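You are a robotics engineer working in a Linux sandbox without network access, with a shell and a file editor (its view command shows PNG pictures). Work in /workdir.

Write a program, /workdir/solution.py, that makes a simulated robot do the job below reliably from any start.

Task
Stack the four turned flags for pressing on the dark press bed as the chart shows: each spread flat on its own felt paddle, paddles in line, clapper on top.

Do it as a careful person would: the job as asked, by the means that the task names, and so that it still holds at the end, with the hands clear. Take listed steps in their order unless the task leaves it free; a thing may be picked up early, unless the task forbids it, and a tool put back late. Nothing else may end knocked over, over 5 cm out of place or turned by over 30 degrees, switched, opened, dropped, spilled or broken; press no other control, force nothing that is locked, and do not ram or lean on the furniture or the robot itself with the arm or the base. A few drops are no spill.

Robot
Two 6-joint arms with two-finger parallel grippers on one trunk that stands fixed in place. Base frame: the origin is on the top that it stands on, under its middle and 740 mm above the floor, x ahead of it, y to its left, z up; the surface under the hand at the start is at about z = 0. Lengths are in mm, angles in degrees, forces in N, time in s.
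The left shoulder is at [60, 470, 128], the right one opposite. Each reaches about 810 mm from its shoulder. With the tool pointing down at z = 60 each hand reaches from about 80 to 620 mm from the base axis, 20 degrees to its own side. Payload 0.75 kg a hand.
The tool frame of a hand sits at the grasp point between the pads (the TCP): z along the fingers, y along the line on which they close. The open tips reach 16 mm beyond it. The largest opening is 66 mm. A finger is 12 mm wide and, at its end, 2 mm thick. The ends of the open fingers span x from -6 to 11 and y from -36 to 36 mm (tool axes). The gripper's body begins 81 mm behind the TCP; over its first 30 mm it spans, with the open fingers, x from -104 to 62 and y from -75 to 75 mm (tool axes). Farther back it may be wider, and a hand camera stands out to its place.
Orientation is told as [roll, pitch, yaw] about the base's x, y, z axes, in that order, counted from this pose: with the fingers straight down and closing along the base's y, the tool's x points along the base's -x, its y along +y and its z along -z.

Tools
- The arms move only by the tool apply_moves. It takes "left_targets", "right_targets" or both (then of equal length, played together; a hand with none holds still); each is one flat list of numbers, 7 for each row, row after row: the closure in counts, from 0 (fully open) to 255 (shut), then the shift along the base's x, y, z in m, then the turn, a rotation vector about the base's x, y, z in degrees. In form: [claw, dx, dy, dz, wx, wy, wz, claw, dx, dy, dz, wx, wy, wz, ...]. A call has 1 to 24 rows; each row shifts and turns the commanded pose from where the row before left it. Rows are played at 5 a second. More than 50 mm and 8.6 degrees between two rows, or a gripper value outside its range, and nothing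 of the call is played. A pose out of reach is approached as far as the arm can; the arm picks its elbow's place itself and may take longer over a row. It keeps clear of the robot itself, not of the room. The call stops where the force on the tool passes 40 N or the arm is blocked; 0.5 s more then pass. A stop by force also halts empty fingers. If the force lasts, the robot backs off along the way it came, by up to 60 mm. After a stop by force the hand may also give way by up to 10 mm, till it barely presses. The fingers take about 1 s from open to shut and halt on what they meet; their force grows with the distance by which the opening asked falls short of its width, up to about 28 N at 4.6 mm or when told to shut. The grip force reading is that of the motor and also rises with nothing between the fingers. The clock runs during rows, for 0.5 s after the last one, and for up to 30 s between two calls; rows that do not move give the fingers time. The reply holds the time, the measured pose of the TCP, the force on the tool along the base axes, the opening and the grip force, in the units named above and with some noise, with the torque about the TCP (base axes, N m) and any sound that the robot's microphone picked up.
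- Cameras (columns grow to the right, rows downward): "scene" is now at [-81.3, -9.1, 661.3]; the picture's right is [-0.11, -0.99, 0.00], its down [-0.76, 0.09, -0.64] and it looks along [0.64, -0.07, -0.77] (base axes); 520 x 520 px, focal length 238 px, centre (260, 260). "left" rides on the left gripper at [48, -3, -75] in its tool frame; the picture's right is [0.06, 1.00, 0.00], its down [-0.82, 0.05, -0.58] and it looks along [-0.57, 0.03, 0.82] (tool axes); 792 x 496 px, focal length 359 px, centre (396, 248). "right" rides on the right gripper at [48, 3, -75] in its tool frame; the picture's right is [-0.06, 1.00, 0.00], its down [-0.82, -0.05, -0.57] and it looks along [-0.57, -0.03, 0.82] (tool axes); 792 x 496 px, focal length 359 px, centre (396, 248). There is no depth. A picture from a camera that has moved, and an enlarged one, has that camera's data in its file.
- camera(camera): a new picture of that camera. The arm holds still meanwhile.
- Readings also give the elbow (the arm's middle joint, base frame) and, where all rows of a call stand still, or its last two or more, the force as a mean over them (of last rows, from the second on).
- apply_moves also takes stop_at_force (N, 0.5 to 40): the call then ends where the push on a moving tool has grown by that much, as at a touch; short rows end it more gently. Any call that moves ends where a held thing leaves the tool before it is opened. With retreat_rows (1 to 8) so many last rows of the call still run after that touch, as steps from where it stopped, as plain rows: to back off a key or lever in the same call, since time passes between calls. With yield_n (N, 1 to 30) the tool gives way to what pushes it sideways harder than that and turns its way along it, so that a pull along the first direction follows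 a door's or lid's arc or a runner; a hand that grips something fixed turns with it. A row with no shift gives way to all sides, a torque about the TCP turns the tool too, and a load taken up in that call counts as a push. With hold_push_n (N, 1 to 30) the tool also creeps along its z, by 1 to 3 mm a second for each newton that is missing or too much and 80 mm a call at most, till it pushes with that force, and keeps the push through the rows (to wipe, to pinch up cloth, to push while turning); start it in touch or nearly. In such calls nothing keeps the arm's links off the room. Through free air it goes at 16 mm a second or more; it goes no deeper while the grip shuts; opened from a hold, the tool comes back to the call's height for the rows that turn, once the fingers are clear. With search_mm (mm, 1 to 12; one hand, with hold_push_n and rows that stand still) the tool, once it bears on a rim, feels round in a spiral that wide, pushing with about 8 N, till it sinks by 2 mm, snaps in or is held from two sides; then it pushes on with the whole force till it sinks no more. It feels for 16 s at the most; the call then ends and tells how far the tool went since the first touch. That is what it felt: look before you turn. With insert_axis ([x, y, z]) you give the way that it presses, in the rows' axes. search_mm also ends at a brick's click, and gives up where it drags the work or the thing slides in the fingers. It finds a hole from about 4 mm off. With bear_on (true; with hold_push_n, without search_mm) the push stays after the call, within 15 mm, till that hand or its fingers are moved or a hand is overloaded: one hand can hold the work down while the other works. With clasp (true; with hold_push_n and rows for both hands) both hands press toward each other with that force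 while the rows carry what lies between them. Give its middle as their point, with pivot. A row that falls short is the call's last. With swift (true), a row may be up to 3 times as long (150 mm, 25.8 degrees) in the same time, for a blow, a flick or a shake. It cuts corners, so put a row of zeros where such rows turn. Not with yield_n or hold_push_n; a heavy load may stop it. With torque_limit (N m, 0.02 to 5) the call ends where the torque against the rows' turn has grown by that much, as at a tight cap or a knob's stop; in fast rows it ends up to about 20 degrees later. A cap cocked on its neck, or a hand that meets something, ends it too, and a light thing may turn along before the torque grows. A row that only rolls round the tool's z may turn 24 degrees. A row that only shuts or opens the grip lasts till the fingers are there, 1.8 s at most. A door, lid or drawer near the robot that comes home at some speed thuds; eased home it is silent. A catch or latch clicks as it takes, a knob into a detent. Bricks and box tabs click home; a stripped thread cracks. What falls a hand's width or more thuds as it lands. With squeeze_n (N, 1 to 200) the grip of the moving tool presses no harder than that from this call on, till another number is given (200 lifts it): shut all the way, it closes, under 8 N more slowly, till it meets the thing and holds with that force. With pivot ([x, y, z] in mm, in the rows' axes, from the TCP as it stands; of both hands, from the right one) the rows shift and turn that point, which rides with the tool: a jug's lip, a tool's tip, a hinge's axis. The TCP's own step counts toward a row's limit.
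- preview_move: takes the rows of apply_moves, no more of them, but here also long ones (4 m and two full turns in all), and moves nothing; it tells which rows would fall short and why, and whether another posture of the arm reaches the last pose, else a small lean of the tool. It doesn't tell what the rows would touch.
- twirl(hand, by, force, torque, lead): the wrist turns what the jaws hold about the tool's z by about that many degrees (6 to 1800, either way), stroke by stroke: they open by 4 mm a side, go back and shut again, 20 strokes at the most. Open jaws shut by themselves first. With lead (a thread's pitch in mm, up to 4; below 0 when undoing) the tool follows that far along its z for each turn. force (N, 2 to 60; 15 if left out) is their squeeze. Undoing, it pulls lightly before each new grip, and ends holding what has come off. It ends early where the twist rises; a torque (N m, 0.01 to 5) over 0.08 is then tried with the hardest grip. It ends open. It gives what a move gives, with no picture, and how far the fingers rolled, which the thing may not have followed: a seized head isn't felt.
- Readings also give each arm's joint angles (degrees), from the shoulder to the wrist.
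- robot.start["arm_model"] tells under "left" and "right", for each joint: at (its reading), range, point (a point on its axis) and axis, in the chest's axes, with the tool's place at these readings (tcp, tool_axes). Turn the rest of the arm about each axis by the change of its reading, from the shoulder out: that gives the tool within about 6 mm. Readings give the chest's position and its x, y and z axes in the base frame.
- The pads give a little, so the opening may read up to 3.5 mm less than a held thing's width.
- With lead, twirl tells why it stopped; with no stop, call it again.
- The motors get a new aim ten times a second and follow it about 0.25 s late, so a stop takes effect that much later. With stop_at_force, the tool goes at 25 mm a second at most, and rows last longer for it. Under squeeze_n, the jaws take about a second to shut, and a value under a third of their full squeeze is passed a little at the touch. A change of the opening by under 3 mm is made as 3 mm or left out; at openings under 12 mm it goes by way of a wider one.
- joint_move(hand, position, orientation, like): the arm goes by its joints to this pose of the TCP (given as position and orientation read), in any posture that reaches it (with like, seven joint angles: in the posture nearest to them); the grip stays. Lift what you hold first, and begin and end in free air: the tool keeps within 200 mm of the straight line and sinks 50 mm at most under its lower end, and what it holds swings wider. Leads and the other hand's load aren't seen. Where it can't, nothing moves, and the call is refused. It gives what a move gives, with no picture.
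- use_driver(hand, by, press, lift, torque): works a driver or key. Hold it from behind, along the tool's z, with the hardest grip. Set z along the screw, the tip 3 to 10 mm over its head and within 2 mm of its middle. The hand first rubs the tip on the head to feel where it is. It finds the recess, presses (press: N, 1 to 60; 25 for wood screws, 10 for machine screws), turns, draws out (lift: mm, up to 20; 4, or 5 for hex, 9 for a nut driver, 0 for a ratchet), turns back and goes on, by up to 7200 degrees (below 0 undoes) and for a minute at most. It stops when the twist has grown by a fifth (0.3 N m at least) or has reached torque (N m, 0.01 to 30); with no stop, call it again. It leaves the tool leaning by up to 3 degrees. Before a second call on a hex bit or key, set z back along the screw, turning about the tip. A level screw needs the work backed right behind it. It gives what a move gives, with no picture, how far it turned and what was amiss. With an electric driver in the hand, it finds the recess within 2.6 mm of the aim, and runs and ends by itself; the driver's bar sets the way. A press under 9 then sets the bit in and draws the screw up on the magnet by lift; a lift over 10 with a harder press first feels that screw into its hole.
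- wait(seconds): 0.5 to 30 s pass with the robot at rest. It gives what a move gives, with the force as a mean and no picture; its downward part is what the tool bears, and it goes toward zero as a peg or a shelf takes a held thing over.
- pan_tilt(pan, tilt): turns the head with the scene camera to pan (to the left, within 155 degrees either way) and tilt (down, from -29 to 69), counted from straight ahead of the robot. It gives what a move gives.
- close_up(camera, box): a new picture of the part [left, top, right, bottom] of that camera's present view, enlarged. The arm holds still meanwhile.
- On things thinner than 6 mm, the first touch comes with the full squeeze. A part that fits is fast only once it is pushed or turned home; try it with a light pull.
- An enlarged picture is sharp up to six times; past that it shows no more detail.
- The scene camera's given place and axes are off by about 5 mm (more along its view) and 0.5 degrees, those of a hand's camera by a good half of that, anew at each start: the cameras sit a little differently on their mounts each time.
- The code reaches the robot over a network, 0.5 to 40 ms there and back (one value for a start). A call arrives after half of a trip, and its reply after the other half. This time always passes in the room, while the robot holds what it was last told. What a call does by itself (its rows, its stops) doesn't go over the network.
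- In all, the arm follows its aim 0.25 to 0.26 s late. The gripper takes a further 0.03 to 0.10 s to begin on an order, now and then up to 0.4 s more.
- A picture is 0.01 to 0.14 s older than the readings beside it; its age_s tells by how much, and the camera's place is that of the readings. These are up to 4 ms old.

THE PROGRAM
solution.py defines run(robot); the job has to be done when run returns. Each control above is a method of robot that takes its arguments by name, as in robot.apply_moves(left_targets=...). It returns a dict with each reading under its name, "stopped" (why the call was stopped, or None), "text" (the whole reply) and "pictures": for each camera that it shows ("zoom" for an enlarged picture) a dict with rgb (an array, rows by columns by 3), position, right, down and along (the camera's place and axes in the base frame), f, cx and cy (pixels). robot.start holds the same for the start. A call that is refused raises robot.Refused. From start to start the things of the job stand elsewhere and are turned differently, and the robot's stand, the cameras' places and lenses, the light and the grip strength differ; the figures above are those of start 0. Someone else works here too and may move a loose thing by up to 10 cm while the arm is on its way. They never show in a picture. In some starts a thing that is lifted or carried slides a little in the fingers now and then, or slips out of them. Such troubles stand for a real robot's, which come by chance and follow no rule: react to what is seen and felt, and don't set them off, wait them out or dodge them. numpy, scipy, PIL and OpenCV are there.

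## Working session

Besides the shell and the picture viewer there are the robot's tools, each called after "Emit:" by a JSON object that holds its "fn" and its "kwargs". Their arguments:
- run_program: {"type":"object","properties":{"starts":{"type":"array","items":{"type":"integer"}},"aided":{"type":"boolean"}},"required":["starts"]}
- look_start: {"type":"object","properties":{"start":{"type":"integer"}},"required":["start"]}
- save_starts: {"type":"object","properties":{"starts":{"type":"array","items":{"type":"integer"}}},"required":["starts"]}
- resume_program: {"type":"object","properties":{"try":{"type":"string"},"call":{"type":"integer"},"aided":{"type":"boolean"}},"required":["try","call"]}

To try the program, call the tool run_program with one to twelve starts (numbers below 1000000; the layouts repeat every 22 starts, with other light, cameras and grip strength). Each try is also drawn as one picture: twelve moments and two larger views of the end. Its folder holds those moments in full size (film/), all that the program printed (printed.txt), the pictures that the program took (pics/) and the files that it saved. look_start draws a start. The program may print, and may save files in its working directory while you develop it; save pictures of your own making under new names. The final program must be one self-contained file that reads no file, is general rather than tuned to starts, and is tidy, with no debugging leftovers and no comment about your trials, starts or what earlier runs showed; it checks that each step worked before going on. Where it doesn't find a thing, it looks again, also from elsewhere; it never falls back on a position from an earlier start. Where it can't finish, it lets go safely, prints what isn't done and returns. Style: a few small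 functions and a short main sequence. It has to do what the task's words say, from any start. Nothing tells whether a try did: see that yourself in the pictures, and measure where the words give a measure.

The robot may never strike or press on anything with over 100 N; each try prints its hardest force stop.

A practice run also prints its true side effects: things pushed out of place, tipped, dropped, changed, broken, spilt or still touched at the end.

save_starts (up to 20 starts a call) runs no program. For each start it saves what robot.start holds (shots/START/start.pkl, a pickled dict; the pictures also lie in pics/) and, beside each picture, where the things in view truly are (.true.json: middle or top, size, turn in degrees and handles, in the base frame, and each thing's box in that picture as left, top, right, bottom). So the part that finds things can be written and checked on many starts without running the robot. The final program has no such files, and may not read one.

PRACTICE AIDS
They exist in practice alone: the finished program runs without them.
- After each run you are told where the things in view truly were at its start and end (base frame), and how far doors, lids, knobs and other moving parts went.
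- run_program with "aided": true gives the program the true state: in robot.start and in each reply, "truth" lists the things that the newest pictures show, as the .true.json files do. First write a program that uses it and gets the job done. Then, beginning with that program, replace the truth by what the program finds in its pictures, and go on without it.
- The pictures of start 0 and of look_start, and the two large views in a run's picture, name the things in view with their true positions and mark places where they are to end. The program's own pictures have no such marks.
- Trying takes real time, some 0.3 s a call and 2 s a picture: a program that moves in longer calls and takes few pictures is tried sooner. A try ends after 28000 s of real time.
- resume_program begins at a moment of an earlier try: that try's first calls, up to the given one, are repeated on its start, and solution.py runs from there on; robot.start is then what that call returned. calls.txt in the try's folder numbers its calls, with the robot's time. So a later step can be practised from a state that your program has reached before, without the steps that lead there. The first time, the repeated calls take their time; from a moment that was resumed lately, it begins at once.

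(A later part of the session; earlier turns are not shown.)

```bash
cd /workdir && cat src/d_cell.py
```

```text
# ---------------------------------------------------------------- knowing where things are

WORK_AREA = (90, 550, -640, 600)    # least and greatest x, least and greatest y
SCENE_DOUBT = spread(4, 4, 6, 0.5, 0.5, 0.3)
IN_HAND = spread(1, 0.4, 0.8, 0.3, 2, 0.4)
HOVER = 75
# Where to begin a fit of the hand's pose: added doubt, and errors of the three wrist joints.
WRIST_GUESSES = [(0, 0, 0, 0), (0.25, 0, 0, 0),
                 *sorted(product([0.5], (0, -3, 3, -6, 6), (0, -2, 2), (0, -3, 3)), key=norm)]
# Poses that are easily mistaken for each other.
OTHER_CORNER = pose(33.3, 38, yaw=111) @ pose(-33.3, 38)
ALIKE = {"paddle": [pose(), pose(yaw=180)], "clapper": [pose(), pose(yaw=90)], "bed": [pose()],
         "board": [pose(y=y) for y in range(-16, 17, 8)],
         **dict.fromkeys(CHART_ORDER, [pose(), OTHER_CORNER, inv(OTHER_CORNER)])}
# A flag's print: its two hues and its brightness against the table's, and the spread of its brightness.
PRINTS = dict(deer=(-0.1, -0.11, -0.18, 0.41), holly=(0.72, 1.5, -0.37, 0.08),
              star=(-0.27, -0.17, 0.13, 0.05), forest=(-0.27, -0.31, -0.38, 0.65))
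# Hand poses from which to look for what the scene camera doesn't show.
LOOKOUTS = [("right", pose(370, -500, 130, 90)), ("right", pose(260, -500, 130, 90)), ("right", pose(200, -330, 220)),
            ("right", pose(200, -60, 220)), ("left", pose(200, 170, 220)), ("left", pose(300, 400, 220))]


def has_print(view, flag, things):
    """Whether the view shows this flag's own print inside its outline."""
    inner = apply(flag.pose, np.vstack([flag.shape.rim * part for part in (0.3, 0.5, 0.6, 0.7, 0.8, 0.85)]))
    outer = apply(flag.pose, np.vstack([points + 4 * normal for points, normal in flag.shape.lines]))
    inner, outer = (points[view.shows(points + (0, 0, 1), things)] for points in (inner, outer))
    if min(len(inner), len(outer)) < 6:
        return False
    table = np.median(sample(view.colours, view.project(outer)) - ground(things, outer, flag.place[2] - 7)[1], 0)
    colours = sample(view.colours, view.project(inner)) - table
    seen = (*np.median(colours, 0), np.ptp(np.percentile(colours[:, 2], (20, 90))))
    unlike = {name: norm(np.subtract(expected, seen)) for name, expected in PRINTS.items()}
    return min(unlike, key=unlike.get) == flag.kind and unlike[flag.kind] < (0.8 if flag.kind == "holly" else 0.27)


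def laid_out(view, paddle):
    """The pose of a flag laid on a paddle and how far it is spread (1 is fully), by what it covers of the felt."""
    points = grid(pose(z=11.5), 63, 40, 1)
    colours = sample(view.colours, view.project(apply(paddle.pose, points)))
    shown = view.shows(apply(paddle.pose, points), [])
    bare = shown & (abs(points[..., 1]) > 0.38 * points[..., 0] + 27)
    change = colours - (np.median(colours[bare], 0) if bare.any() else colours)
    labels = patches(shown & ((norm(change[..., :2], axis=2) > 0.14) | (abs(change[..., 2] + 0.05) > 0.115)))
    covered = points[labels == max(np.bincount(labels[labels > 0], minlength=1).argmax(), 1)]
    if len(covered) < 1200:
        return None, 0
    x, y, _ = middle = covered.mean(0)
    dx, dy, _ = middle - covered[covered[:, 0] < covered[:, 0].min() + 4].mean(0)
    axis = pose(x, y, 10.7, np.degrees(np.arctan2(dy, dx)))
    along = apply(inv(axis), covered)[:, 0]
    return paddle.pose @ axis @ pose(np.percentile(along, 95) - 25.5), min(np.ptp(along) / 100, len(covered) / 3550)


def settled(thing, things, eye, limit):
    """The thing's pose, moved along the line of sight onto what bears it; flat if it tilts less than the limit."""
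    below, ray = thing.place[2] - 3, (thing.place - eye) / (thing.place - eye)[2]
    heights = ground(things, apply(thing.pose, [*product((-8, 8), (-8, 8), [0])]), below)[0]
    if thing.shape.boxes and tilt(thing.pose) > limit:
        sunk = np.percentile(ground(things, thing.rim, below)[0] - thing.rim[:, 2], 95)
        return pose(*ray * max(sunk - 1, 0)) @ thing.pose
    if thing.shape.boxes and np.ptp(heights) <= 1 and abs(thing.place[2] - heights[0]) <= 10:
        return pose(*thing.place + ray * (heights[0] - thing.place[2]), heading(thing.pose))
    return thing.pose


def plausible(view, thing, things, height):
    """Whether enough of the thing's outline is seen, in its own colours and on some support."""
    least = 200 if thing.kind == "board" else 20 if thing.shape.give == 1 else 36
    if thing.matched < max(least, {"board": 0.4, "clapper": 0.6}.get(thing.kind, 0.65) * thing.shown):
        return False
    if thing.kind in PRINTS:
        return abs(ground(things, thing.place, height - 7)[0] - height) < 4 and has_print(view, thing, things)
    return -15 < ground(things, thing.place)[0] - height < 8


def find(view, things, kind, height, area=WORK_AREA, count=1, camera_doubt=STEADY, shape=None, apart=45):
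    """Up to `count` things of a kind that the view shows in the area at about this height, apart from known ones."""
    found, carrier = [], view.carrier
    for start in candidates(view, things, shape or SHAPES[kind], height, area, count + 2):
        tries = [Thing(kind, start @ other, shape) for other in ALIKE[kind]]
        for thing in tries:
            thing.pose = fit(view, things + found + [thing], {thing: own_slack(thing)}, camera_doubt)[2][thing]
            view.carrier = carrier
        thing = max(tries, key=lambda one: 3 * one.matched - one.shown)
        taken = any(norm(other.place - thing.place) < apart for other in things + found if other.kind == kind)
        if not taken and plausible(view, thing, things, height):
            thing.pose = settled(thing, things, view.eye, 6)
            found.append(thing)
    return sorted(found, key=weakness)[:count]


def weakness(thing):
    return thing.shown - 2 * thing.matched


def around(place, radius):
    return place[0] - radius, place[0] + radius, place[1] - radius, place[1] + radius


def own_slack(thing):
    """The doubt about a thing that is looked for; only the bed and the paddles show their tilt well."""
    return FREE if thing.kind in ("bed", "paddle") else FLAT


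def usual_slack(thing):
    return KNOWN if tilt(thing.pose) < 0.8 else FREE / 4


class Cell:
    """The robot, and what it knows of the things in front of it."""

    def __init__(self, robot):
        self.robot, self.right, self.left = robot, Arm(robot, "right"), Arm(robot, "left")
        self.board = self.bed = self.scene_camera = self.tiles = self.last_view = None
        self.stack = []    # what has been put on the bed for good, lowest first
        self.loose = []
        self.pinched, self.bed_pushed, self.put_aside = set(), 0, 0
        self.leeway = 0    # how much nearer to itself the robot may plan, when nothing else is left

    @property
    def things(self):
        return [thing for thing in (self.board, self.bed) if thing] + self.stack + self.loose

    def besides(self, thing):
        return [other for other in self.things if other is not thing]

    @property
    def top(self):
        """The uppermost rigid part of the stack."""
        return [thing for thing in (self.bed, *self.stack) if thing.shape.boxes][-1]

    @property
    def heap(self):
        """The rigid things that lie loose on the stack."""
        return [thing for thing in self.loose if thing.shape.boxes and thing.place[2] > self.top.place[2] + 6
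                and self.top.distance(thing.place)[0] < 30]

    def riders(self, thing):
        """The flags that lie on a paddle."""
        return [flag for flag in self.things if flag.kind in PRINTS and thing.kind == "paddle"
                and (abs(apply(inv(thing.pose), flag.place) - (0, 0, 12)) < (67, 50, 7)).all()]

    def put(self, thing, origin, goal):
        """Note that a thing has been moved, with any flag on it."""
        thing.pose = origin
        riders = self.riders(thing)
        for flag in riders:
            on_felt = inv(origin) @ flag.pose
            flag.pose = goal @ pose(*on_felt[:2, 3], 10.7, heading(on_felt))
        thing.pose = goal
        self.loose += [one for one in self.stack if one in (thing, *riders)]
        self.stack = [one for one in self.stack if one not in self.loose]

    def juts_out(self):
        """Whether the last picture shows felt or light wood beside the stack, where the bed should be bare."""
        if len(self.stack) < 3:
            return False
        view, points = self.last_view, grid(raised(self.bed.pose, 24), 86, 86, 2)
        shown = view.shows(points, [Thing(thing.kind, thing.pose, ROOMY_PADDLE) if thing.kind == "paddle" else thing
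                                    for thing in self.besides(self.bed)])
        if not shown.any():
            return False
        colours = sample(view.colours, view.project(points))
        colours = colours - np.median(colours[shown], 0) + COLOURS["bed"]
        unlike = [norm(colours - COLOURS[name], axis=2) for name in ("bed", "felt", "wood")]
        return np.count_nonzero(patches(shown & (np.argmin(unlike, 0) > 0))) > 90

    def overview(self):
        """The work area as the scene camera sees it past the parked arms, joined from three enlarged pictures."""
        self.park(self.left)
        self.park(self.right)
        if self.tiles is None:
            self.robot.pan_tilt(pan=0, tilt=58)
            picture = self.robot.camera(camera="scene")["pictures"]["scene"]
            self.scene_camera = camera_pose(picture)
            pixels = View(picture, self.scene_camera, np.eye(4)).project([*product((140, 530), (-610, 590), [0])])
            size = int(max(np.ptp(pixels, axis=0) / (3, 1))) + 1
            left, top = ((pixels.min(0) + pixels.max(0)) / 2 - (1.5 * size, size / 2)).astype(int).tolist()
            self.tiles = [[left + k * size, top, left + (k + 1) * size, top + size] for k in range(3)]
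        tiles = [self.robot.close_up(camera="scene", box=box)["pictures"]["zoom"] for box in self.tiles]
        rgb = tiles[0]["rgb"] * 1.0
        for tile in tiles[1:]:
            rgb = np.hstack([rgb, tile["rgb"] * np.median((rgb[:, -1] + 1) / (tile["rgb"][:, 0] + 1.0), 0)])
        self.last_view = View({**tiles[0], "rgb": rgb}, self.scene_camera, np.eye(4))
        return self.last_view

    def survey(self):
        """Find everything anew with the scene camera."""
        view, first = self.overview(), self.board is None
        self.loose = [thing for thing in self.heap if self.in_place(view, thing)]
        if first or not self.in_place(view, self.board, 4):
            self.find_board(view, SCENE_DOUBT if first else STEADY)
        self.find_bed(view)
        stack, heap, upset = list(self.stack), list(self.loose), self.juts_out()
        while self.stack and not (self.in_place(view, self.stack[-1]) and self.in_place(view, self.top)):
            gone = self.stack.pop()
            area = around(gone.place, 160)
            self.loose += find(view, self.things, gone.kind, gone.place[2], area, shape=gone.shape, apart=20)
        self.find_all(view)
        if self.stack != stack and self.missing("paddle"):    # the top flag may just be covered, or hard to see
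            doubted, self.stack, self.loose = (self.stack, self.loose), stack, heap
            self.find_all(view)
            if not self.find_cover(view) and upset:
                self.stack, self.loose = doubted
        if first:
            slacks = {thing: usual_slack(thing) / 4 + spread(7, 7, 0, 0, 0, 1) for thing in self.things}
            self.adopt(fit(view, self.things, slacks, SCENE_DOUBT)[2])
            self.scene_camera = view.carrier

    def find_board(self, view, camera_doubt):
        """Find the board, and by its known size correct the scene camera's given pose."""
        for board in find(view, [], "board", 0, camera_doubt=camera_doubt):
            board.pose = fit(view, [board], {board: spread(15, 15, 0.1, 0.03, 0.03, 4)}, camera_doubt)[2][board]
            self.board = board
        if self.board is None:
            raise Trouble("the board is not to be seen")

    def in_place(self, view, thing, within=12):
        seen = fit(view, self.things, {thing: FLAT})[2][thing]
        return (thing.shown < 12 or thing.confirmed and norm(between(thing.pose, seen)) < within
                or self.lies_creased(view, thing))

    def lies_creased(self, view, thing):
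        """Whether a pinched flag, whose outline can't be trusted, shows its print where it is expected."""
        return thing.kind in self.pinched and has_print(view, thing, self.besides(thing))

    def find_bed(self, view):
        """Find the bed, and carry the stack along if the bed has moved."""
        if self.stack and self.in_place(view, self.bed):
            return
        beds = find(view, [self.board] + self.stack, "bed", 12)
        if not beds:
            raise Trouble("the press bed is not to be seen")
        now, self.bed = beds[0].pose, self.bed or beds[0]
        now = now @ pose(yaw=90 * round(wrapped(heading(self.bed.pose) - heading(now)) / 90))
        for thing in self.stack:
            thing.pose = now @ inv(self.bed.pose) @ thing.pose
        self.bed.pose = now

    def missing(self, kind):
        return (4 if kind == "paddle" else 1) - sum(thing.kind == kind for thing in self.things)

    def find_all(self, view):
        for kind in ("paddle", "clapper", *CHART_ORDER):
            self.find_loose(view, kind)

    def find_loose(self, view, kind, area=WORK_AREA):
        """Find what is missing of a kind: on the board, on the table, or on top of something else."""
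        bases = [thing for thing in dict.fromkeys((self.top, self.bed, *self.loose)) if thing.kind in ("bed", "paddle")]
        if kind == "clapper":    # its outline would also fit the bare bed, or a paddle on the board
            bases = [thing for thing in bases if thing.place[2] > 30]
        levels = [(12, area), (0, area)] + [
            (base.place[2] + base.shape.boxes[0][3] - 2 * (kind in PRINTS), around(base.place, 130)) for base in bases]
        shape, count, found = CREASED[kind] if kind in self.pinched else None, self.missing(kind), []
        for height, where in levels:
            if sum(thing.matched > 0.75 * thing.shown for thing in found) < count:
                found += find(view, self.things + found, kind, height, where, count, shape=shape)
        if shape and not found and self.top.kind == "paddle" and not self.heap + self.riders(self.top):
            laid = laid_out(view, self.top)[0]    # it may lie there, rucked out of shape
            found = [] if laid is None else [Thing(kind, laid, shape)]
        self.loose += sorted(found, key=weakness)[:count]

    def find_cover(self, view):
        """Whether a missing paddle is found on the top flag; only its bare felt tells it from the one below."""
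        top = self.top
        if self.missing("paddle") and self.riders(top) and not self.heap:
            for paddle in find(view, self.things, "paddle", top.place[2] + 13, around(top.place, 60), apart=8):
                if laid_out(view, paddle)[0] is None:
                    backward = paddle.pose[:3, 0] @ top.pose[:3, 0] < 0    # its handle is lost among the others
                    self.loose.append(Thing("paddle", paddle.pose @ pose(yaw=180 * backward)))
                    return True
        return False

    def seek(self, kind):
        """The loose things of a kind; the hands look for them if none is known."""
        for side, lookout in (*LOOKOUTS, (None, None)):
            if known := [thing for thing in self.loose if thing.kind == kind]:
                return known
            if side:
                self.travel(arm := getattr(self, side), lookout)
                self.find_loose(self.look(arm), kind, around(apply(lookout, (100, 0, 0)), 220))
        raise Trouble(f"no {kind} is to be seen")

    def adopt(self, poses):
        """Take over fitted poses; what lay flat keeps its height."""
        for thing, seen in poses.items():
            if thing.confirmed:
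                thing.pose = seen if tilt(thing.pose) > 0.8 else pose(*seen[:2, 3], thing.place[2], heading(seen))

    def landmarks(self, arm):
        """What a hand can go by: neither its load, nor flags shrunk by a pinch, nor covered paddles."""
        things = self.besides(arm.load)
        covered = [thing for thing in self.stack if ground(things, thing.place)[0] > thing.place[2] + 20]
        return [thing for thing in things if thing.kind not in self.pinched and thing not in covered]

    def align(self, arm, view, slacks, landmarks):
        """Correct the arm's pose by a view; if that fits badly, try with more doubt and with the wrist bent."""
        error, doubt, shares = arm.error, arm.doubt, {}

        def attempt(more_doubt, *bend):
            arm.error, arm.doubt = error + np.pad(bend, (3, 6)), doubt + more_doubt * arm.first_doubt
            view.carrier = arm.pose
            correction, remaining, poses = fit(view, self.things, slacks, arm.pose_doubt)
            arm.learn(correction, remaining)
            matched, shown = np.sum([(thing.matched, thing.shown) for thing in landmarks], 0)
            return matched / max(shown, 80) if any(bend) else (matched + 18) / (shown + 18), poses

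        for guess in WRIST_GUESSES:
            shares[guess], poses = attempt(*guess)
            if shares[guess] > (0.8 if any(guess[1:]) or not error.any() else 0.48):
                return poses
        share, poses = attempt(*max(shares, key=shares.get))
        if share < 0.55:
            arm.error, arm.doubt = error, doubt
            raise Trouble(f"the {arm.side} hand's picture doesn't show things where they were")
        return poses

    def look(self, arm, target=None):
        """Take a picture with the hand; correct by it the poses of the arm and of the things near it."""
        view = self.last_view = arm.view()
        if arm.load:
            self.see_load(arm, view)
        slacks = {thing: FLAT if thing is self.top else usual_slack(thing) for thing in self.landmarks(arm)}
        others = [thing for thing in slacks if thing is not target]
        if target in slacks:
            slacks[target] = own_slack(target)
        poses = self.align(arm, view, slacks, others)
        self.adopt({thing: poses[thing] for thing in others[1:] if norm(thing.place - arm.pose[:3, 3]) < 220})
        if target and target not in slacks:
            poses = fit(view, self.things, {target: FLAT})[2]
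        if target and target.confirmed and target.shape.boxes:
            target.pose = poses[target]
        elif target:
            self.adopt({target: poses[target]})
        return view

    def see_load(self, arm, view):
        """Measure by its felt how a paddle sits between the pads, which let it slide and swing but not twist."""
        load, axes = arm.load, arm.pose[:3, :3]
        load.pose = arm.pose @ inv(arm.grip)
        if load.kind != "paddle":
            return
        felt = Thing("felt", arm.pose @ inv(arm.first_grip))
        lever = felt.place - apply(arm.pose, (0, 0, -16))
        effect = np.block([[axes, np.radians(np.cross(axes.T, lever)).T], [0 * axes, axes]])
        for scale in (1, 12):
            seen = fit(view, [felt], {felt: scale * effect @ IN_HAND @ effect.T})[2][felt]
            load.matched, load.shown = felt.matched, felt.shown
            if felt.matched >= 0.55 * felt.shown:
                load.pose, arm.grip = seen, inv(seen) @ arm.pose
                return
        raise Trouble("the paddle has slipped in the fingers")

    def locate(self, arm, thing):
        """Bring a thing's pose up to date with the hand's camera; returns how far it changed."""
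        before, others = thing.pose, self.besides(thing)
        view = self.look(arm, thing)
        doubtful = not thing.confirmed or thing.kind in PRINTS and thing.matched < 0.8 * thing.shown
        if doubtful and thing in self.riders(self.top) and (laid := laid_out(view, self.top)[0]) is not None:
            thing.pose = laid
        elif doubtful and not self.lies_creased(view, thing):
            found = find(view, others, thing.kind, thing.place[2], around(thing.place, 125), shape=thing.shape)
            if found and (not thing.confirmed or found[0].matched > thing.matched + 5):
                thing.pose = found[0].pose
            elif thing.matched < max(10, (0.55 if thing.kind in PRINTS else 0.42) * thing.shown):
                raise Trouble(f"the {thing.kind} is not where it was")
        thing.pose = settled(thing, others, view.eye, 2.5)
        return norm(between(before, thing.pose))

    def height_along(self, start, end, width, but=None):
        """The highest thing within some width of a straight way."""
        return ground(self.besides(but), np.linspace(start[:3, 3], end[:3, 3], 30), margin=width)[0].max()

    def travel(self, arm, hand):
        """Take the empty hand to a pose, over whatever stands on the way and with the other arm clear."""
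        if hand[1, 3] * arm.pivots[1, 1] < 400 * 470:
            self.park(self.left if arm is self.right else self.right)
        here = arm.pose
        if norm(between(here, hand)[[0, 1, 5]]) > 20:
            safe = self.height_along(here, hand, 70) + 45
            for end in (here, hand):
                if end[2, 3] < safe - 5:
                    arm.move(arm.reachable(raised(end, safe - end[2, 3])))
        if arm.line(arm.joints, hand) is None:
            arm.move(pose(360, (here[1, 3] + hand[1, 3]) / 2, 200))
        arm.move(hand)

    def park(self, arm):
        rest = pose(340, np.sign(arm.pivots[1, 1]) * 450, 290)
        if norm(between(arm.pose, rest)) > 40:
            self.travel(arm, rest)

    def approach(self, arm, thing, grip, closely=True):
        """Bring the open hand over a grip on the thing; False if the thing turns out to have moved."""
        for height, allowed in [(HOVER, 20)] + [(25, 8)] * closely:
            self.travel(arm, thing.pose @ grip @ pose(z=height))
            arm.fingers(WIDEST)
            if self.locate(arm, thing) > allowed:
                return False
        return True
```

```bash
cd /workdir && cat src/e_task.py
```

```text
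# ---------------------------------------------------------------- choosing how to take things

HOLDS = {"paddle": (-82, 3, 30), "clapper": (0, 36, 26)}   # the fingertips' x and z on it, its width there
PINCH = 30                                                 # the opening that gathers a fold of a flag
PINCHES = [pose(10, yaw=turn) @ TIPS for turn in (90, -90)]
COMFORT = (5, 5, 26, 5, 5, 4)                              # how far plans stay from the joints' limits
POSTS = ((60, 470, 82), (60, -470, 82), (0, 10, 60))       # the robot's own columns: x, y, radius
GUARD = np.array([(62 * np.cos(angle), 100 * np.sin(angle), 40) for angle in np.radians(range(0, 360, 15))]
                 + [(50 * np.cos(angle), 50 * np.sin(angle), 0) for angle in np.radians(range(0, 360, 30))])
SPOTS = [*product(range(200, 400, 20), range(-100, 101, 20), [12]),    # where to put a thing aside: board, table
         *product(range(200, 400, 20), range(-500, -399, 20), [0])]
MOST_PUSH = 42                                             # the bed has to stay within 50 of its place


def in_room(cell, hand, points):
    """Whether the hand with these points of it stays off the wall, the chart and the robot's own columns."""
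    points = apply(hand, points)
    x, y, z = apply(inv(cell.board.pose), points).T
    return y.max() < 530 and (x - z / 5 < np.where(abs(y) < 260, 185, 290)).all() and all(
        norm(part[:, :2] - post[:2], axis=1).min() > post[2] - spare - cell.leeway
        for post in POSTS for part, spare in ((apply(hand, GUARD), 0), (points, 22)))


def hand_points(gap):
    parts = moving_parts(gap)
    blends = [share * parts[:, None] + (1 - share) * parts[:, :, None] for share in (0.2, 0.4)]
    return np.vstack([np.reshape(blends, (-1, 3)), BODY])


def has_room(cell, thing, hand, gap):
    """Whether the hand, at work on a thing, touches nothing else."""
    points = apply(hand, hand_points(gap))
    below = ground(cell.besides(thing), points, margin=4)[0]
    return in_room(cell, hand, hand_points(gap)) and (points[:, 2] > below - 3).all()


def fits(cell, thing, where, margin):
    """Whether the thing, put there, would keep a margin to the others."""
    there = Thing(thing.kind, where, thing.shape)
    neighbours = [other for other in cell.besides(thing) if other not in cell.riders(thing)
                  and other.place[2] + max((box[3] for box in other.shape.boxes), default=2) > where[2, 3] + 4]
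    return all(np.min(one.distance(other.rim), initial=99) > margin
               for neighbour in neighbours for one, other in ((there, neighbour), (neighbour, there)))


def carrying(cell, thing, start, goal):
    """A thing's poses over start and goal, high enough to pass over what lies between."""
    height = max(cell.height_along(start, goal, 100, thing), start[2, 3]) + (28 if thing.kind in HOLDS else 82)
    return [raised(where, height - where[2, 3]) for where in (start, goal)]


def effort(cell, arm, thing, start, grip, goal):
    """How awkward it is for an arm to take a thing by this grip from start to goal; inf if it can't."""
    gap = HOLDS[thing.kind][2] + 24 if thing.kind in HOLDS else PINCH
    hands = [where @ grip for where in (start, goal, *carrying(cell, thing, start, goal))]
    margin = np.subtract(COMFORT, (0, 0, cell.leeway / 3, 0, 0, 0))
    joints = [arm.joints_for(hand, margin) for hand in hands + [hand @ pose(z=HOVER) for hand in hands[:2]]]
    if any(one is None for one in joints) or not all(has_room(cell, thing, hand, gap) for hand in hands[:2]):
        return np.inf
    if max(arm.elbow(one)[1] for one in joints) > ELBOW_ROOM - 6:
        return np.inf
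    if any(norm(between(hand, failed) * (1, 1, 0.2, 3, 3, 1)) < 20 for hand in hands for failed in arm.no_go):
        return np.inf
    path = arm.line(joints[2], hands[3], pivot=inv(grip)[:3, 3])
    rim = apply(inv(grip), thing.shape.rim)
    points = np.vstack([BODY, rim]) if in_room(cell, hands[2], rim) else BODY
    if path is None or not all(in_room(cell, arm.pose_at(one), points) for one in path):
        return np.inf
    return len(path) + tilt(grip) - grip[0, 0]


def grips(thing, lean):
    """The hand's poses on a thing in which it can take it, leaning by so much."""
    if thing.kind in PRINTS:
        return PINCHES
    x, z, _ = HOLDS[thing.kind]
    tips = pose(x - lean / 5 * (thing.kind == "paddle"), 0, z + lean / 15)
    return [tips @ pose(yaw=turn, pitch=pitch) @ TIPS for turn, pitch in product((0, 180), {lean, -lean})]


def best_way(cell, arm, thing, start, goals):
    """The easiest grip and goal for an arm, or None."""
    for lean in (0, 12, 24, 35) if thing.kind in HOLDS else [0]:
        ways = list(product(grips(thing, lean), goals))
        efforts = [effort(cell, arm, thing, start, *way) for way in ways]
        if min(efforts) < np.inf:
            return ways[np.argmin(efforts)]
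    return None


def plan_aside(cell, thing, goals):
    """Arm, grip and goal to move a thing to a free place from which the right arm gets it to its seat, or None."""
    arms = [arm for arm in (cell.left, cell.right) if best_way(cell, arm, thing, thing.pose, [thing.pose])]
    spots = [(*spot, yaw) for spot in SPOTS for yaw in (0, 90, -90, 180)] if arms and thing.kind in HOLDS else []
    for x, y, z, yaw in sorted(spots, key=lambda spot: np.hypot(spot[0] - 60, 470 + abs(spot[1])) + abs(spot[3]) / 3):
        spot = pose(x, y, z, yaw) @ pose(-HOLDS[thing.kind][0])
        if (cell.board.distance(spot[:3, 3])[0] < -50 or z == 0) and fits(cell, thing, spot, 15):
            for arm in arms:
                way = best_way(cell, arm, thing, thing.pose, [spot])
                if way and best_way(cell, cell.right, thing, spot, goals):
                    return arm, *way
    return None


def lies_free(cell, thing, where):
    """Whether the thing, slid there, would be well supported and apart from the others."""
    rim = apply(where, thing.shape.rim)
    if thing.kind in HOLDS:
        return cell.board.distance(where[:3, 3])[0] < -25 and fits(cell, thing, where, 4)
    apart = all(norm(rim[:, None] - other.rim, axis=2).min() > 8 for other in cell.loose if other is not thing)
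    level = np.ptp(ground(cell.things, rim, margin=12)[0]) < 1
    return apart and level and has_room(cell, thing, where @ PINCHES[0], PINCH + 20)


def plan_slide(cell, thing, goals):
    """Arm, touch and goal to slide a thing that can't be taken where it lies to the nearest place where it can."""
    if thing.kind in PRINTS:
        points = thing.shape.rim[::3] * 0.7
        points = points[np.argsort(-cell.bed.distance(apply(thing.pose, points))[0])[:3]]
    else:
        points = [(x, 0, 10.7 if thing.kind == "paddle" else 56) for x in (0, 30, -30)]
        points = [point for point in points if cell.board.distance(apply(thing.pose, point))[0] < -20]
    touches = [pose(*point, turn) @ TIPS for point in points for turn in range(0, 360, 30)]
    for more, least, angle in product((30, 12) if thing.kind in HOLDS else [12], range(10, 111, 10), range(0, 360, 15)):
        enough, goal = (pose(*apply(pose(yaw=angle), (way, 0, 0))) @ thing.pose for way in (least, least + more))
        for arm in (cell.right, cell.left) if lies_free(cell, thing, goal) else ():
            if all(best_way(cell, arm, thing, where, [where] if thing.kind in HOLDS else goals)
                   for where in (enough, goal)):
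                efforts = [effort(cell, arm, thing, thing.pose, touch, goal) for touch in touches]
                if np.isfinite(efforts).any():
                    return arm, touches[np.isfinite(efforts).argmax()], goal
    cell.leeway = min(cell.leeway + 8, 24)
    raise Trouble(f"no hand can get at the {thing.kind}")


# ---------------------------------------------------------------- handling

def take_hold(arm, thing, grip, least_gap, most_gap):
    if not least_gap < arm.gap < most_gap:
        raise Trouble(f"the fingers didn't get hold of the {thing.kind}")
    held = inv(thing.pose) @ arm.pose
    if thing.kind in HOLDS:    # the pads have drawn it in line
        held = frame(held[:3, 3] * (1, 0, 1), grip[:3, :3])
    arm.load, arm.origin, arm.grip, arm.first_grip = thing, thing.pose, held, held


def check_load(cell, arm):
    if not arm.holding:
        raise Trouble(f"the {arm.load.kind} has slipped out of the fingers")
    cell.look(arm)


def carry(cell, arm, goal):
    """Lift the load and take it over a goal."""
    start, end = carrying(cell, arm.load, arm.pose @ inv(arm.grip), goal)
    arm.move(start @ arm.grip, 15)
    check_load(cell, arm)
    arm.move(end @ arm.grip, 20, pivot=inv(arm.grip)[:3, 3])


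def lift_off(arm):
    arm.move(arm.reachable(arm.pose @ pose(z=60)), 15)
    arm.fingers(WIDEST)


def let_go(arm):
    """Open the fingers just enough, and lift them off."""
    arm.fingers(HOLDS[arm.load.kind][2] + 20 if arm.load and arm.load.kind in HOLDS else max(PINCH, arm.opening))
    arm.load = None
    lift_off(arm)


def set_down(cell, arm, goal):
    """Carry the load to a goal, given as a function, and leave it there. A flag lands tip first."""
    thing = arm.load
    carry(cell, arm, goal() @ pose(-65 * (thing.kind in PRINTS)))
    check_load(cell, arm)
    if thing.kind in PRINTS:
        arm.move(goal() @ pose(6, z=20) @ arm.grip, 8, within=2.5)
        arm.follow(raised(goal(), 9) @ arm.grip, 4)
    else:
        arm.move(raised(goal(), 14) @ arm.grip, 8, within=1.5)
        check_load(cell, arm)
        arm.touch_down(raised(goal(), -2) @ arm.grip, 2)
        if thing.kind == "clapper" and cell.top.distance(goal()[:3, 3])[0] < 0:
            arm.press(10, 10)
    cell.put(thing, arm.origin, goal())
    let_go(arm)
    cell.locate(arm, thing)


def move_rigid(cell, arm, thing, grip, goal):
    """Pick up a paddle or the clapper and set it down at a goal."""
    width = HOLDS[thing.kind][2]
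    if cell.approach(arm, thing, grip):
        arm.fingers(width + 24)
        arm.move(thing.pose @ grip, 10, within=2)
        arm.fingers(0)
        take_hold(arm, thing, grip, width - 5, width + 5)
        set_down(cell, arm, goal)


def set_fingertips(cell, arm, thing, touch, opening, force):
    """Set the fingertips down on a thing; False if it turns out to have moved."""
    if not cell.approach(arm, thing, touch, closely=thing.kind != "paddle"):    # close up, its felt fills the picture
        return False
    arm.fingers(opening)
    arm.touch_down(thing.pose @ touch, force)
    return True


def move_flag(cell, arm, flag, grip, goal):
    """Pinch up a fold of a flag and lay the flag down at a goal."""
    if set_fingertips(cell, arm, flag, grip, PINCH, 5):
        cell.pinched.add(flag.kind)
        arm.opening, flag.shape = 0, CREASED[flag.kind]
        arm.press(5, 5, squeeze_n=8)
        take_hold(arm, flag, grip, 0.8, 10)
        set_down(cell, arm, goal)


def smooth(cell, flag):
    """Set the fingertips lightly on a flag, well to both sides of its crease, and draw it apart."""
    arm, way = cell.right, best_way(cell, cell.right, flag, flag.pose, [flag.pose])
    if way and set_fingertips(cell, arm, flag, pose(-12) @ way[0], 38, 2):
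        arm.fingers(53)
        lift_off(arm)
        cell.locate(arm, flag)


def slide(cell, arm, thing, touch, goal):
    """Slide a thing to a goal under the fingertips."""
    if set_fingertips(cell, arm, thing, touch, 0 if thing.kind in PRINTS else 44, 5):
        arm.follow(goal @ inv(thing.pose) @ arm.pose, 6, hold_push_n=5)
        cell.put(thing, thing.pose, goal)
        lift_off(arm)
        cell.locate(arm, thing)


def pat_down(cell, arm, paddle):
    """Press on a paddle that the crease of the flag below still holds up."""
    touch = min((pose(15, 0, 10.7, turn) @ TIPS for turn in range(0, 360, 90)),
                key=lambda one: effort(cell, arm, paddle, paddle.pose, one, paddle.pose))
    if set_fingertips(cell, arm, paddle, touch, PINCH, 6):
        arm.press(6, 10)
        lift_off(arm)
        cell.locate(arm, paddle)


def shift_bed(cell):
    """Push the bed a little farther onto the board if it might tip, or if it lies over flags."""
    arm, bed = cell.right, cell.bed
    free = [flag for flag in cell.loose if flag.kind in PRINTS and has_room(cell, flag, flag.pose @ PINCHES[0], PINCH)]
    if len(free) == 4 and cell.board.distance(bed.place)[0] < -30:
        return
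    inward = cell.board.place - bed.place
    turn = max(range(0, 360, 90), key=lambda yaw: (bed.pose @ pose(yaw=yaw))[:3, 0] @ inward)
    push = 0
    while push + cell.bed_pushed < MOST_PUSH and fits(cell, bed, bed.pose @ pose(yaw=turn) @ pose(push + 2), 2):
        push += 2
    if push < 10:
        return
    if not cell.approach(arm, bed, pose(yaw=turn) @ pose(-120, z=8) @ TIPS):
        raise Trouble("the bed is not where it seemed to be")
    start = bed.pose
    lean = pose(pitch=-22) @ TIPS    # fingertips first: the fingers' backs would wedge the bed down
    side = pose(*bed.place[:2], 20, heading(bed.pose) + turn) @ pose(-100)
    arm.move(side @ pose(-20, z=20) @ lean, 10, pivot=(0, 0, -16))
    arm.move(side @ pose(-15) @ lean, 10, within=2)
    cell.bed_pushed += push
    arm.move(side @ pose(push, z=4) @ lean, 6)
    arm.move(side @ pose(push - 30, z=14) @ lean, 10)
    let_go(arm)
    cell.survey()
    if norm(bed.place - start[:3, 3]) < push / 2:
        cell.bed_pushed -= push / 2
        raise Trouble("the bed didn't give way")


# ---------------------------------------------------------------- the job

TRIES = 16
LAYERS = [kind for flag in CHART_ORDER for kind in ("paddle", flag)] + ["clapper"]


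def seat(cell, kind, turn=0):
    """Where the next layer belongs: flags in the middle of the felt, the rest in line with what is below."""
    offset = pose(9, z=24) if cell.top is cell.bed else pose(13, z=10.7) if kind in PRINTS else pose(z=13)
    return cell.top.pose @ offset @ pose(yaw=turn)


def seats(cell, kind):
    return [seat(cell, kind, turn) for turn in ((0, 180) if kind == "clapper" else (0,))]


def misfit(cell, thing):
    """How far a thing is from its seat along and about each axis, in shares of what is allowed."""
    in_line = thing.kind == "paddle" and cell.top is not cell.bed
    shift, turn = ((22, 10), 25) if thing.kind in PRINTS else ((6, 5), 4) if in_line else ((12, 10), 6)
    errors = [abs(between(np.eye(4), inv(where) @ thing.pose)) for where in seats(cell, thing.kind)]
    return min(errors, key=norm) / (*shift, 3, 2.5, 2.5, turn)


def untidy(cell):
    """Whether a layer has shifted under the top one, and it is still worth restacking."""
    return cell.put_aside < 5 and cell.juts_out()


def clear_away(cell, thing):
    """Put a paddle or the clapper aside, to get at what is below it."""
    if not (plan := plan_aside(cell, thing, [thing.pose])):
        raise Trouble(f"there is no room to put the {thing.kind} aside")
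    cell.put_aside += 1
    move_rigid(cell, plan[0], thing, plan[1], lambda: plan[2])


def bring(cell, thing):
    """Take one step that gets a thing nearer to its seat."""
    goals, off, below = seats(cell, thing.kind), misfit(cell, thing), cell.top
    rise = thing.place[2] - goals[0][2, 3]
    if below.distance(thing.place)[0] < -20 and (rise < -7 or rise > 9 and tilt(thing.pose) < 2):
        raise Trouble("the stack is not as high as it seemed")
    if thing.kind == "paddle" and cell.stack and off[[0, 1, 5]].max() < min(off[2:5].max(), 2.5) and off.max() < 3.5:
        pat_down(cell, cell.right, thing)
    elif way := best_way(cell, cell.right, thing, thing.pose, goals):
        move, offset = move_flag if thing.kind in PRINTS else move_rigid, inv(below.pose) @ way[1]
        move(cell, cell.right, thing, way[0], lambda: below.pose @ offset)
    elif plan := plan_aside(cell, thing, goals):
        move_rigid(cell, plan[0], thing, plan[1], lambda: plan[2])
        if not cell.in_place(cell.overview(), below) or untidy(cell):
            raise Trouble("the stack is not as it was left")
    else:
        arm, touch, goal = plan_slide(cell, thing, goals)
        slide(cell, arm, thing, touch, goal)


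def inspect(cell, thing):
    """Look from close by at a thing on the stack."""
    cell.travel(cell.right, seat(cell, thing.kind) @ pose(-70, z=110))
    cell.right.fingers(WIDEST)
    cell.locate(cell.right, thing)


def settle(cell, thing):
    """Bring a thing to its seat, until a look shows that it sits there."""
    for attempt in range(8):
        if misfit(cell, thing).max() < max(1, attempt / 4):
            return
        bring(cell, thing)
    raise Trouble(f"the {thing.kind} doesn't come to sit on the stack")


def flatten(cell, flag):
    """Smooth a flag that is too rucked for the next paddle to press it flat; lay it anew if that doesn't help."""
    for enough, remedy in ((0.82, smooth), (0.8, smooth), (0.76, bring), (0.8, smooth), (0.76, None)):
        if laid_out(cell.last_view, cell.top)[1] >= enough:
            return
        if remedy:
            remedy(cell, flag)
            settle(cell, flag)
    print(f"The {flag.kind} flag doesn't come to lie quite flat.")


def choose(cell, kind):
    """The thing for the next layer: a paddle that bears the next flag, or else the nearest bare one."""
    upcoming, place = LAYERS[len(cell.stack):][:2], seat(cell, kind)[:3, 3]
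    return min(cell.seek(kind), key=lambda thing: norm(thing.place - place) + sum(
        -2000 if flag.kind in upcoming else 2000 for flag in cell.riders(thing)))


def add_layer(cell, kind):
    thing = choose(cell, kind)
    if misfit(cell, thing).max() < 3:
        inspect(cell, thing)
    settle(cell, thing)
    if kind in PRINTS:
        flatten(cell, thing)
    cell.loose.remove(thing)
    cell.stack.append(thing)
    if untidy(cell):
        raise Trouble("something juts out of the stack")


def obstruction(cell):
    """The uppermost thing that has to come off the bed before stacking can go on, or None."""
    if not cell.heap:
        return cell.top if untidy(cell) else None
    kind, thing = LAYERS[len(cell.stack)], max(cell.heap, key=lambda one: one.place[2])
    is_next = kind in HOLDS and cell.heap == [choose(cell, kind)] and thing.place[2] < seat(cell, kind)[2, 3] + 9
    return None if is_next else thing


def make_safe(cell, arm):
    """Put back what the hand still holds, and lift the hand clear."""
    origin = arm.origin
    try:
        if arm.load and arm.holding:
            set_down(cell, arm, lambda: origin)
    except Trouble as trouble:
        print("While putting back:", trouble)
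        if arm.load and arm.holding:
            load = arm.pose @ inv(arm.grip)
            arm.touch_down(raised(arm.pose, cell.height_along(load, load, 30, arm.load) - load[2, 3]), 2)
    if arm.pose[2, 3] < 220:
        let_go(arm)


def run(robot):
    cell, troubles = Cell(robot), []
    for tries_left in reversed(range(TRIES)):
        try:
            for arm in (cell.left, cell.right):
                make_safe(cell, arm)
            cell.survey()
            if not tries_left or len(cell.stack) == len(LAYERS) and not untidy(cell):
                break
            if thing := obstruction(cell):
                clear_away(cell, thing)
                continue
            if not cell.stack:
                shift_bed(cell)
            for kind in LAYERS[len(cell.stack):]:
                add_layer(cell, kind)
        except (Trouble, robot.Refused, np.linalg.LinAlgError) as trouble:
            print("Looking again:", trouble)
            troubles.append((len(cell.stack), str(trouble)))
            if troubles.count(troubles[-1]) > 2:    # come at it another way
                for arm in (cell.left, cell.right):
                    arm.no_go.append(arm.pose)
    if missing := LAYERS[len(cell.stack):]:
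        print("Not stacked:", ", ".join(missing))
    else:
        print("A paddle is out of line." if cell.juts_out() else "The stack is complete.")
```

View /workdir/tmp/a.png

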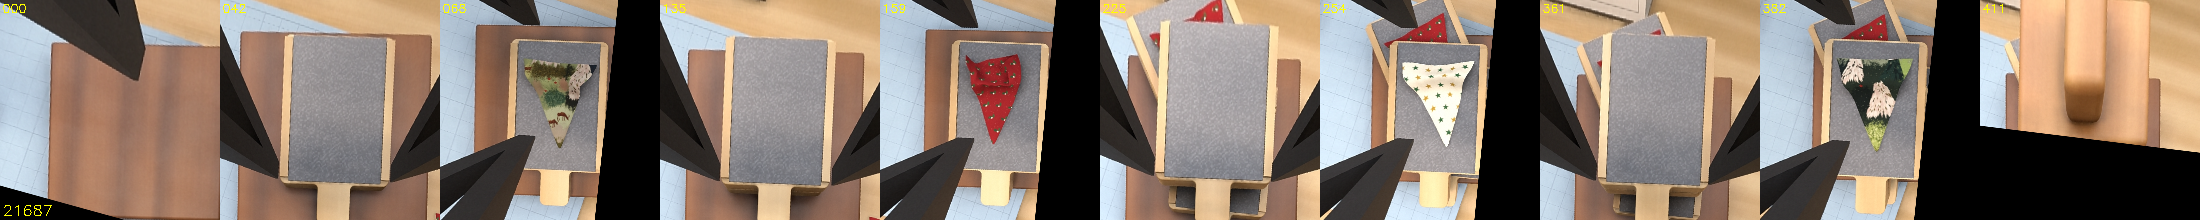

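```bash
cd /workdir && timeout 500 python3 tmp/replay.py 081_start21687 30 200 2>&1 | cut -c1-220
```

```text
42   look r [-1.4 -0.1  3.2 -0.2  0.   0.2] boa 45/45 bed 85/95 dee 2/2 hol 43/44 sta 16/17 > paddle 170/171 (343 -221 35.4|12 t1.0)
42     located (343 -221 36.0|12 t0.0) 0.6
42   misfit [0.1 0.2 0.  0.  0.  0.2] top (335 -221 12.0|13 t0.0)
42 move_flag right deer (384 -504 -0.0|-0 t0.0)
45   look r [-0.9 -6.7  2.  -0.  -0.3 -0.3] boa 23/23 bed 52/74 pad 23/77 hol 1/1 sta 67/68 for 38/38 > deer 66/68 (385 -504 -0.0|-0 t0.0)
45     located (385 -504 -0.0|-0 t0.0) 1.2
47   look r [ 1.  -2.6  0.8  0.3  0.  -0.2] boa 5/5 bed 40/40 sta 67/68 for 17/18 > deer 60/60 (385 -504 -0.0|-0 t0.0)
47     located (385 -504 -0.0|-0 t0.0) 0.3
58   look r [ 0.8 -2.9  4.  -0.2 -0.2 -0.4] bed 40/46 pad 46/55 hol 15/15 sta 4/5 for 54/54 > deer 60/60 (385 -506 134.1|-0 t0.3)
61   look r [ 2.3  0.7  2.9  0.5 -0.1 -0.3] boa 110/110 bed 44/46 pad 96/113 pad 21/34 pad 67/84 > deer 60/60 (292 -233 135.9|12 t0.4)
68   look r [ 1.5 -2.6  0.5 -0.7  0.1 -0.2] boa 103/103 bed 71/71 pad 139/143 pad 143/167 cla 63/69 > deer 65/66 (357 -219 46.7|16 t0.0)
68     located (357 -219 46.7|16 t0.0) 4.0
68   misfit [0.1 0.1 0.  0.  0.  0.1] top (342 -221 36.0|12 t0.0)
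68 move_rigid left paddle (282 139 12.0|-4 t0.0)
72   look l [-7.1  1.3  7.5 -2.4  1.1  1.8] boa 139/139 pad 61/68 cla 77/84 > paddle 162/180 (283 140 11.0|-4 t0.1)
72     located (282 140 12.0|-4 t0.0) 1.0
74   look l [ 1.1 -0.3  2.7 -0.3  0.3  0.1] boa 55/55 pad 30/35 cla 44/48 > paddle 147/166 (282 141 11.3|-4 t0.0)
74     located (282 141 12.0|-4 t0.0) 0.5
80   look l [-0.4  1.4 -5.2  0.3  0.2 -0.2] boa 62/62 pad 44/44 > paddle 26/26 (283 141 68.3|-5 t1.2)
83   look l [ 1.1  0.8 -1.8 -0.2 -0.4  0.3] boa 29/29 bed 5/5 > paddle 26/26 (283 2 67.2|0 t0.5)
85   look l [-0.7 -0.6 -1.4  0.3 -0.9  0.2] boa 20/20 cla 1/1 > paddle 26/26 (282 0 26.1|0 t0.9)
98   look l [-0.1 -1.  -3.8  0.8 -0.3 -0.3] boa 77/77 bed 12/13 cla 54/59 > paddle 153/172 (283 -1 11.5|0 t0.2)
98     located (283 -1 12.0|0 t0.0) 1.3
102 move_rigid right paddle (283 -1 12.0|0 t0.0)
105   look r [-3.7  0.6  1.3 -1.1 -0.1 -0.3] boa 128/128 bed 35/37 cla 71/84 > paddle 156/175 (283 -1 12.7|-0 t0.7)
105     located (283 -1 12.0|-0 t0.0) 0.6
107   look r [ 0.3 -1.6  0.9  0.  -0.2 -0.1] boa 34/34 bed 14/14 cla 43/45 > paddle 144/164 (284 -1 12.3|-0 t0.6)
107     located (284 -1 12.0|-0 t0.0) 1.0
113   look r [-1.4  0.  11.  -0.9  0.3  0.1] bed 21/23 > paddle 22/22 (285 -2 89.1|-0 t0.9)
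115   look r [-1.5 -0.1 21.6  0.4 -0.1 -0. ] boa 8/8 bed 57/57 pad 9/12 hol 45/46 sta 21/22 > paddle 22/22 (341 -221 101.2|12 t0.7)
120   look r [ 0.3 -0.  -0.1  0.1 -0.2  0. ] boa 7/8 bed 51/51 pad 8/8 hol 26/27 sta 14/15 > paddle 22/22 (343 -221 63.3|12 t0.2)
135   look r [-1.4 -0.1  4.4 -0.1 -0.3 -0.1] boa 31/31 bed 79/87 hol 45/46 sta 16/17 > paddle 160/172 (342 -221 48.5|12 t0.8)
135     located (342 -221 49.0|12 t0.0) 0.4
135   misfit [0.  0.1 0.  0.  0.  0. ] top (342 -221 36.0|12 t0.0)
135 move_flag right holly (259 -395 -0.1|-2 t0.0)
139   look r [ 0.6 -3.4  3.2  0.2  0.2  0. ] boa 55/62 bed 65/71 pad 84/142 sta 57/59 > holly 65/68 (258 -394 -0.1|-3 t0.0)
139     located (258 -394 -0.1|-3 t0.0) 1.2
141   look r [-1.1 -2.2 -0.2  0.2  0.1  0.3] boa 18/19 bed 50/57 pad 15/15 sta 20/21 > holly 58/61 (257 -394 -0.1|-3 t0.0)
141     located (257 -394 -0.1|-3 t0.0) 0.7
150   look r [-0.9 -1.1  6.9  0.2 -0.5 -0.1] bed 12/12 pad 32/37 sta 66/68 > holly 58/61 (256 -396 151.1|-3 t0.6)
152   look r [ 2.4 -2.2  2.7  0.6  0.3 -0.7] boa 114/121 bed 26/31 pad 110/121 pad 51/55 > holly 58/61 (289 -237 148.3|11 t0.2)
159   look r [ 0.6 -0.6  2.  -0.7  0.7  0.4] boa 150/150 bed 72/72 pad 125/135 pad 56/56 cla 54/60 > holly 49/66 (362 -215 59.7|12 t0.0)
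159     located (363 -214 59.7|12 t0.0) 9.1
159   misfit [0.4 0.3 0.  0.  0.  0. ] top (341 -221 49.0|12 t0.0)
159 move_rigid left paddle (291 270 12.0|-4 t0.0)
163   look l [ 1.4  0.8  4.6  0.   0.  -0.4] boa 138/138 pad 42/42 cla 16/16 > paddle 162/180 (291 270 11.5|-4 t0.3)
163     located (291 270 12.0|-4 t0.0) 0.4
165   look l [ 0.7 -1.9  4.6  0.  -0.1  0.3] boa 82/82 pad 6/6 cla 8/8 > paddle 148/167 (291 270 11.6|-4 t0.4)
165     located (291 270 12.0|-4 t0.0) 0.3
170   look l [ 0.3  0.9 -2.8 -0.3 -0.2 -0.5] boa 60/60 pad 25/25 > paddle 25/25 (292 271 70.0|-5 t1.2)
173   look l [ 0.7  1.6 -3.5  0.3  0.1  0.1] boa 28/28 bed 4/4 > paddle 25/25 (282 2 65.1|-0 t0.4)
175   look l [-0.1 -0.8 -1.8  0.2 -0.2  0.4] boa 19/19 cla 3/3 > paddle 25/25 (282 1 25.1|0 t0.4)
188   look l [-0.3  0.9  3.8  1.  -0.1 -0. ] boa 84/84 bed 15/15 cla 67/84 > paddle 156/175 (281 0 11.7|-0 t0.3)
188     located (281 0 12.0|-0 t0.0) 0.8
192 move_rigid right paddle (281 0 12.0|-0 t0.0)
194   look r [-5.4  0.7  1.8 -0.9 -0.1 -0.4] boa 130/130 bed 28/38 cla 64/84 > paddle 159/178 (281 0 12.5|-0 t0.6)
194     located (281 0 12.0|-0 t0.0) 0.5
197   look r [-0.2 -1.   0.8 -0.3 -0.1  0. ] boa 56/56 bed 10/10 cla 43/44 > paddle 145/164 (281 0 12.8|-0 t0.7)
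197     located (282 0 12.0|-0 t0.0) 0.9
```

```bash
cd /workdir && ls runs/081_start21687/pics/*.png | xargs -n1 basename | awk -F_ '$1>=150 && $1<=300' | tr '\n' ' '; timeout 560 python3 tmp/replay.py 081_start21687 197 420 2>&1 | cut -c1-220; sed -n 150,200p runs/081_start21687/calls.txt | tr '\n' ';'
```

```text
150_right.png 152_right.png 159_right.png 163_left.png 165_left.png 170_left.png 173_left.png 175_left.png 188_left.png 190_zoom.png 191_zoom.png 192_zoom.png 194_right.png 197_right.png 202_right.png 204_right.png 207_right.png 225_right.png 228_right.png 230_right.png 245_right.png 247_right.png 254_right.png 256_left.png 258_left.png 271_zoom.png 272_zoom.png 273_zoom.png 275_left.png 277_left.png 283_left.png 285_left.png 290_left.png 197   look r [-0.2 -1.   0.8 -0.3 -0.1  0. ] boa 56/56 bed 10/10 cla 43/44 > paddle 145/164 (281 0 12.8|-0 t0.7)
197     located (282 0 12.0|-0 t0.0) 0.9
202   look r [-1.  -1.5 -9.5 -0.8  0.5  0.1] boa 45/45 bed 17/20 > paddle 23/23 (282 -1 81.3|0 t0.8)
204   look r [ 1.5 -0.5  3.7  0.7 -0.4  0.1] boa 7/7 bed 63/63 pad 4/10 sta 21/22 > paddle 23/23 (342 -221 96.8|12 t0.8)
207   look r [-1.  -0.5 -0.7 -0.2  0.1 -0.1] boa 8/8 bed 60/61 pad 0/6 sta 15/16 > paddle 22/22 (340 -222 69.0|12 t4.3)
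225   look r [-0.8  1.5 -1.   0.4 -0.8 -0. ] boa 17/27 bed 76/94 sta 23/24 > paddle 154/171 (341 -221 61.6|13 t0.8)
225     located (341 -221 62.0|13 t0.0) 0.7
225   misfit [0.1 0.1 0.  0.  0.  0. ] top (341 -221 49.0|12 t0.0)
225 move_flag right star (387 -393 0.0|0 t0.0)
228   look r [ 2.3  0.5  2.9 -0.1 -0.3  0.1] boa 39/57 bed 43/49 pad 58/77 > star 64/68 (387 -391 0.0|1 t0.0)
228     located (387 -391 0.0|1 t0.0) 2.6
230   look r [-0.  -1.7  0.1 -0.  -0.5 -0.2] boa 18/18 bed 43/43 > star 60/62 (388 -391 0.0|1 t0.0)
230     located (388 -391 0.0|1 t0.0) 1.0
245   look r [ 3.8 -1.3  7.   0.5 -1.1  0.1] bed 29/39 pad 21/34 cla 51/56 > star 60/62 (393 -392 163.5|1 t1.1)
247   look r [ 5.4 -1.8  6.2  0.6 -0.5  0.1] boa 111/130 bed 15/18 pad 88/118 > star 60/62 (296 -231 164.1|12 t1.0)
254   look r [ 0.9 -3.2  1.2 -0.2  0.4  0. ] boa 168/182 bed 50/79 pad 121/140 cla 56/62 > star 63/66 (357 -220 72.7|22 t0.0)
254     located (357 -220 72.7|22 t0.0) 10.5
254   misfit [0.2 0.4 0.  0.  0.  0.4] top (340 -220 62.0|12 t0.0)
254 move_rigid left paddle (275 437 12.0|-117 t0.0)
256   look l [ 3.1  3.8  3.2  0.7 -0.6 -0.1] boa 114/114 > paddle 158/180 (273 434 12.6|-117 t0.5)
256     located (273 433 12.0|-117 t0.0) 4.4
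258   look l [-1.3  0.3  1.3 -0.  -0.2 -0.1] boa 68/69 > paddle 145/166 (273 434 11.9|-117 t0.3)
258     located (273 434 12.0|-117 t0.0) 0.2
DIVERGED at 271 wanted left
150 192.8 s camera;151 193.7 s apply_moves;152 194.6 s apply_moves;153 195.4 s apply_moves;154 196.1 s apply_moves;155 196.9 s apply_moves;156 197.7 s apply_moves;157 198.4 s apply_moves;158 199.8 s apply_moves;159 200.7 s apply_moves;160 202.3 s apply_moves;161 203.2 s apply_moves;162 203.3 s camera;163 207.8 s apply_moves;164 207.9 s close_up;165 207.9 s close_up;166 208.0 s close_up;167 212.3 s apply_moves;168 212.3 s camera;169 213.6 s apply_moves;170 213.7 s camera;171 214.9 s apply_moves;172 216.1 s apply_moves;173 217.2 s apply_moves;174 219.0 s apply_moves;175 219.0 s camera;176 222.2 s apply_moves;177 222.2 s camera;178 223.6 s apply_moves;179 224.4 s apply_moves;180 224.5 s camera;181 225.5 s apply_moves;182 226.3 s apply_moves;183 227.2 s apply_moves;184 228.1 s apply_moves;185 228.8 s apply_moves;186 229.6 s apply_moves;187 230.3 s apply_moves;188 231.1 s apply_moves;189 231.8 s apply_moves;190 232.6 s apply_moves;191 233.4 s apply_moves;192 234.7 s apply_moves;193 235.7 s apply_moves;194 237.0 s apply_moves;195 238.0 s apply_moves;196 238.0 s camera;197 242.0 s apply_moves;198 242.8 s apply_moves;199 242.8 s camera;200 244.0 s apply_moves;
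```

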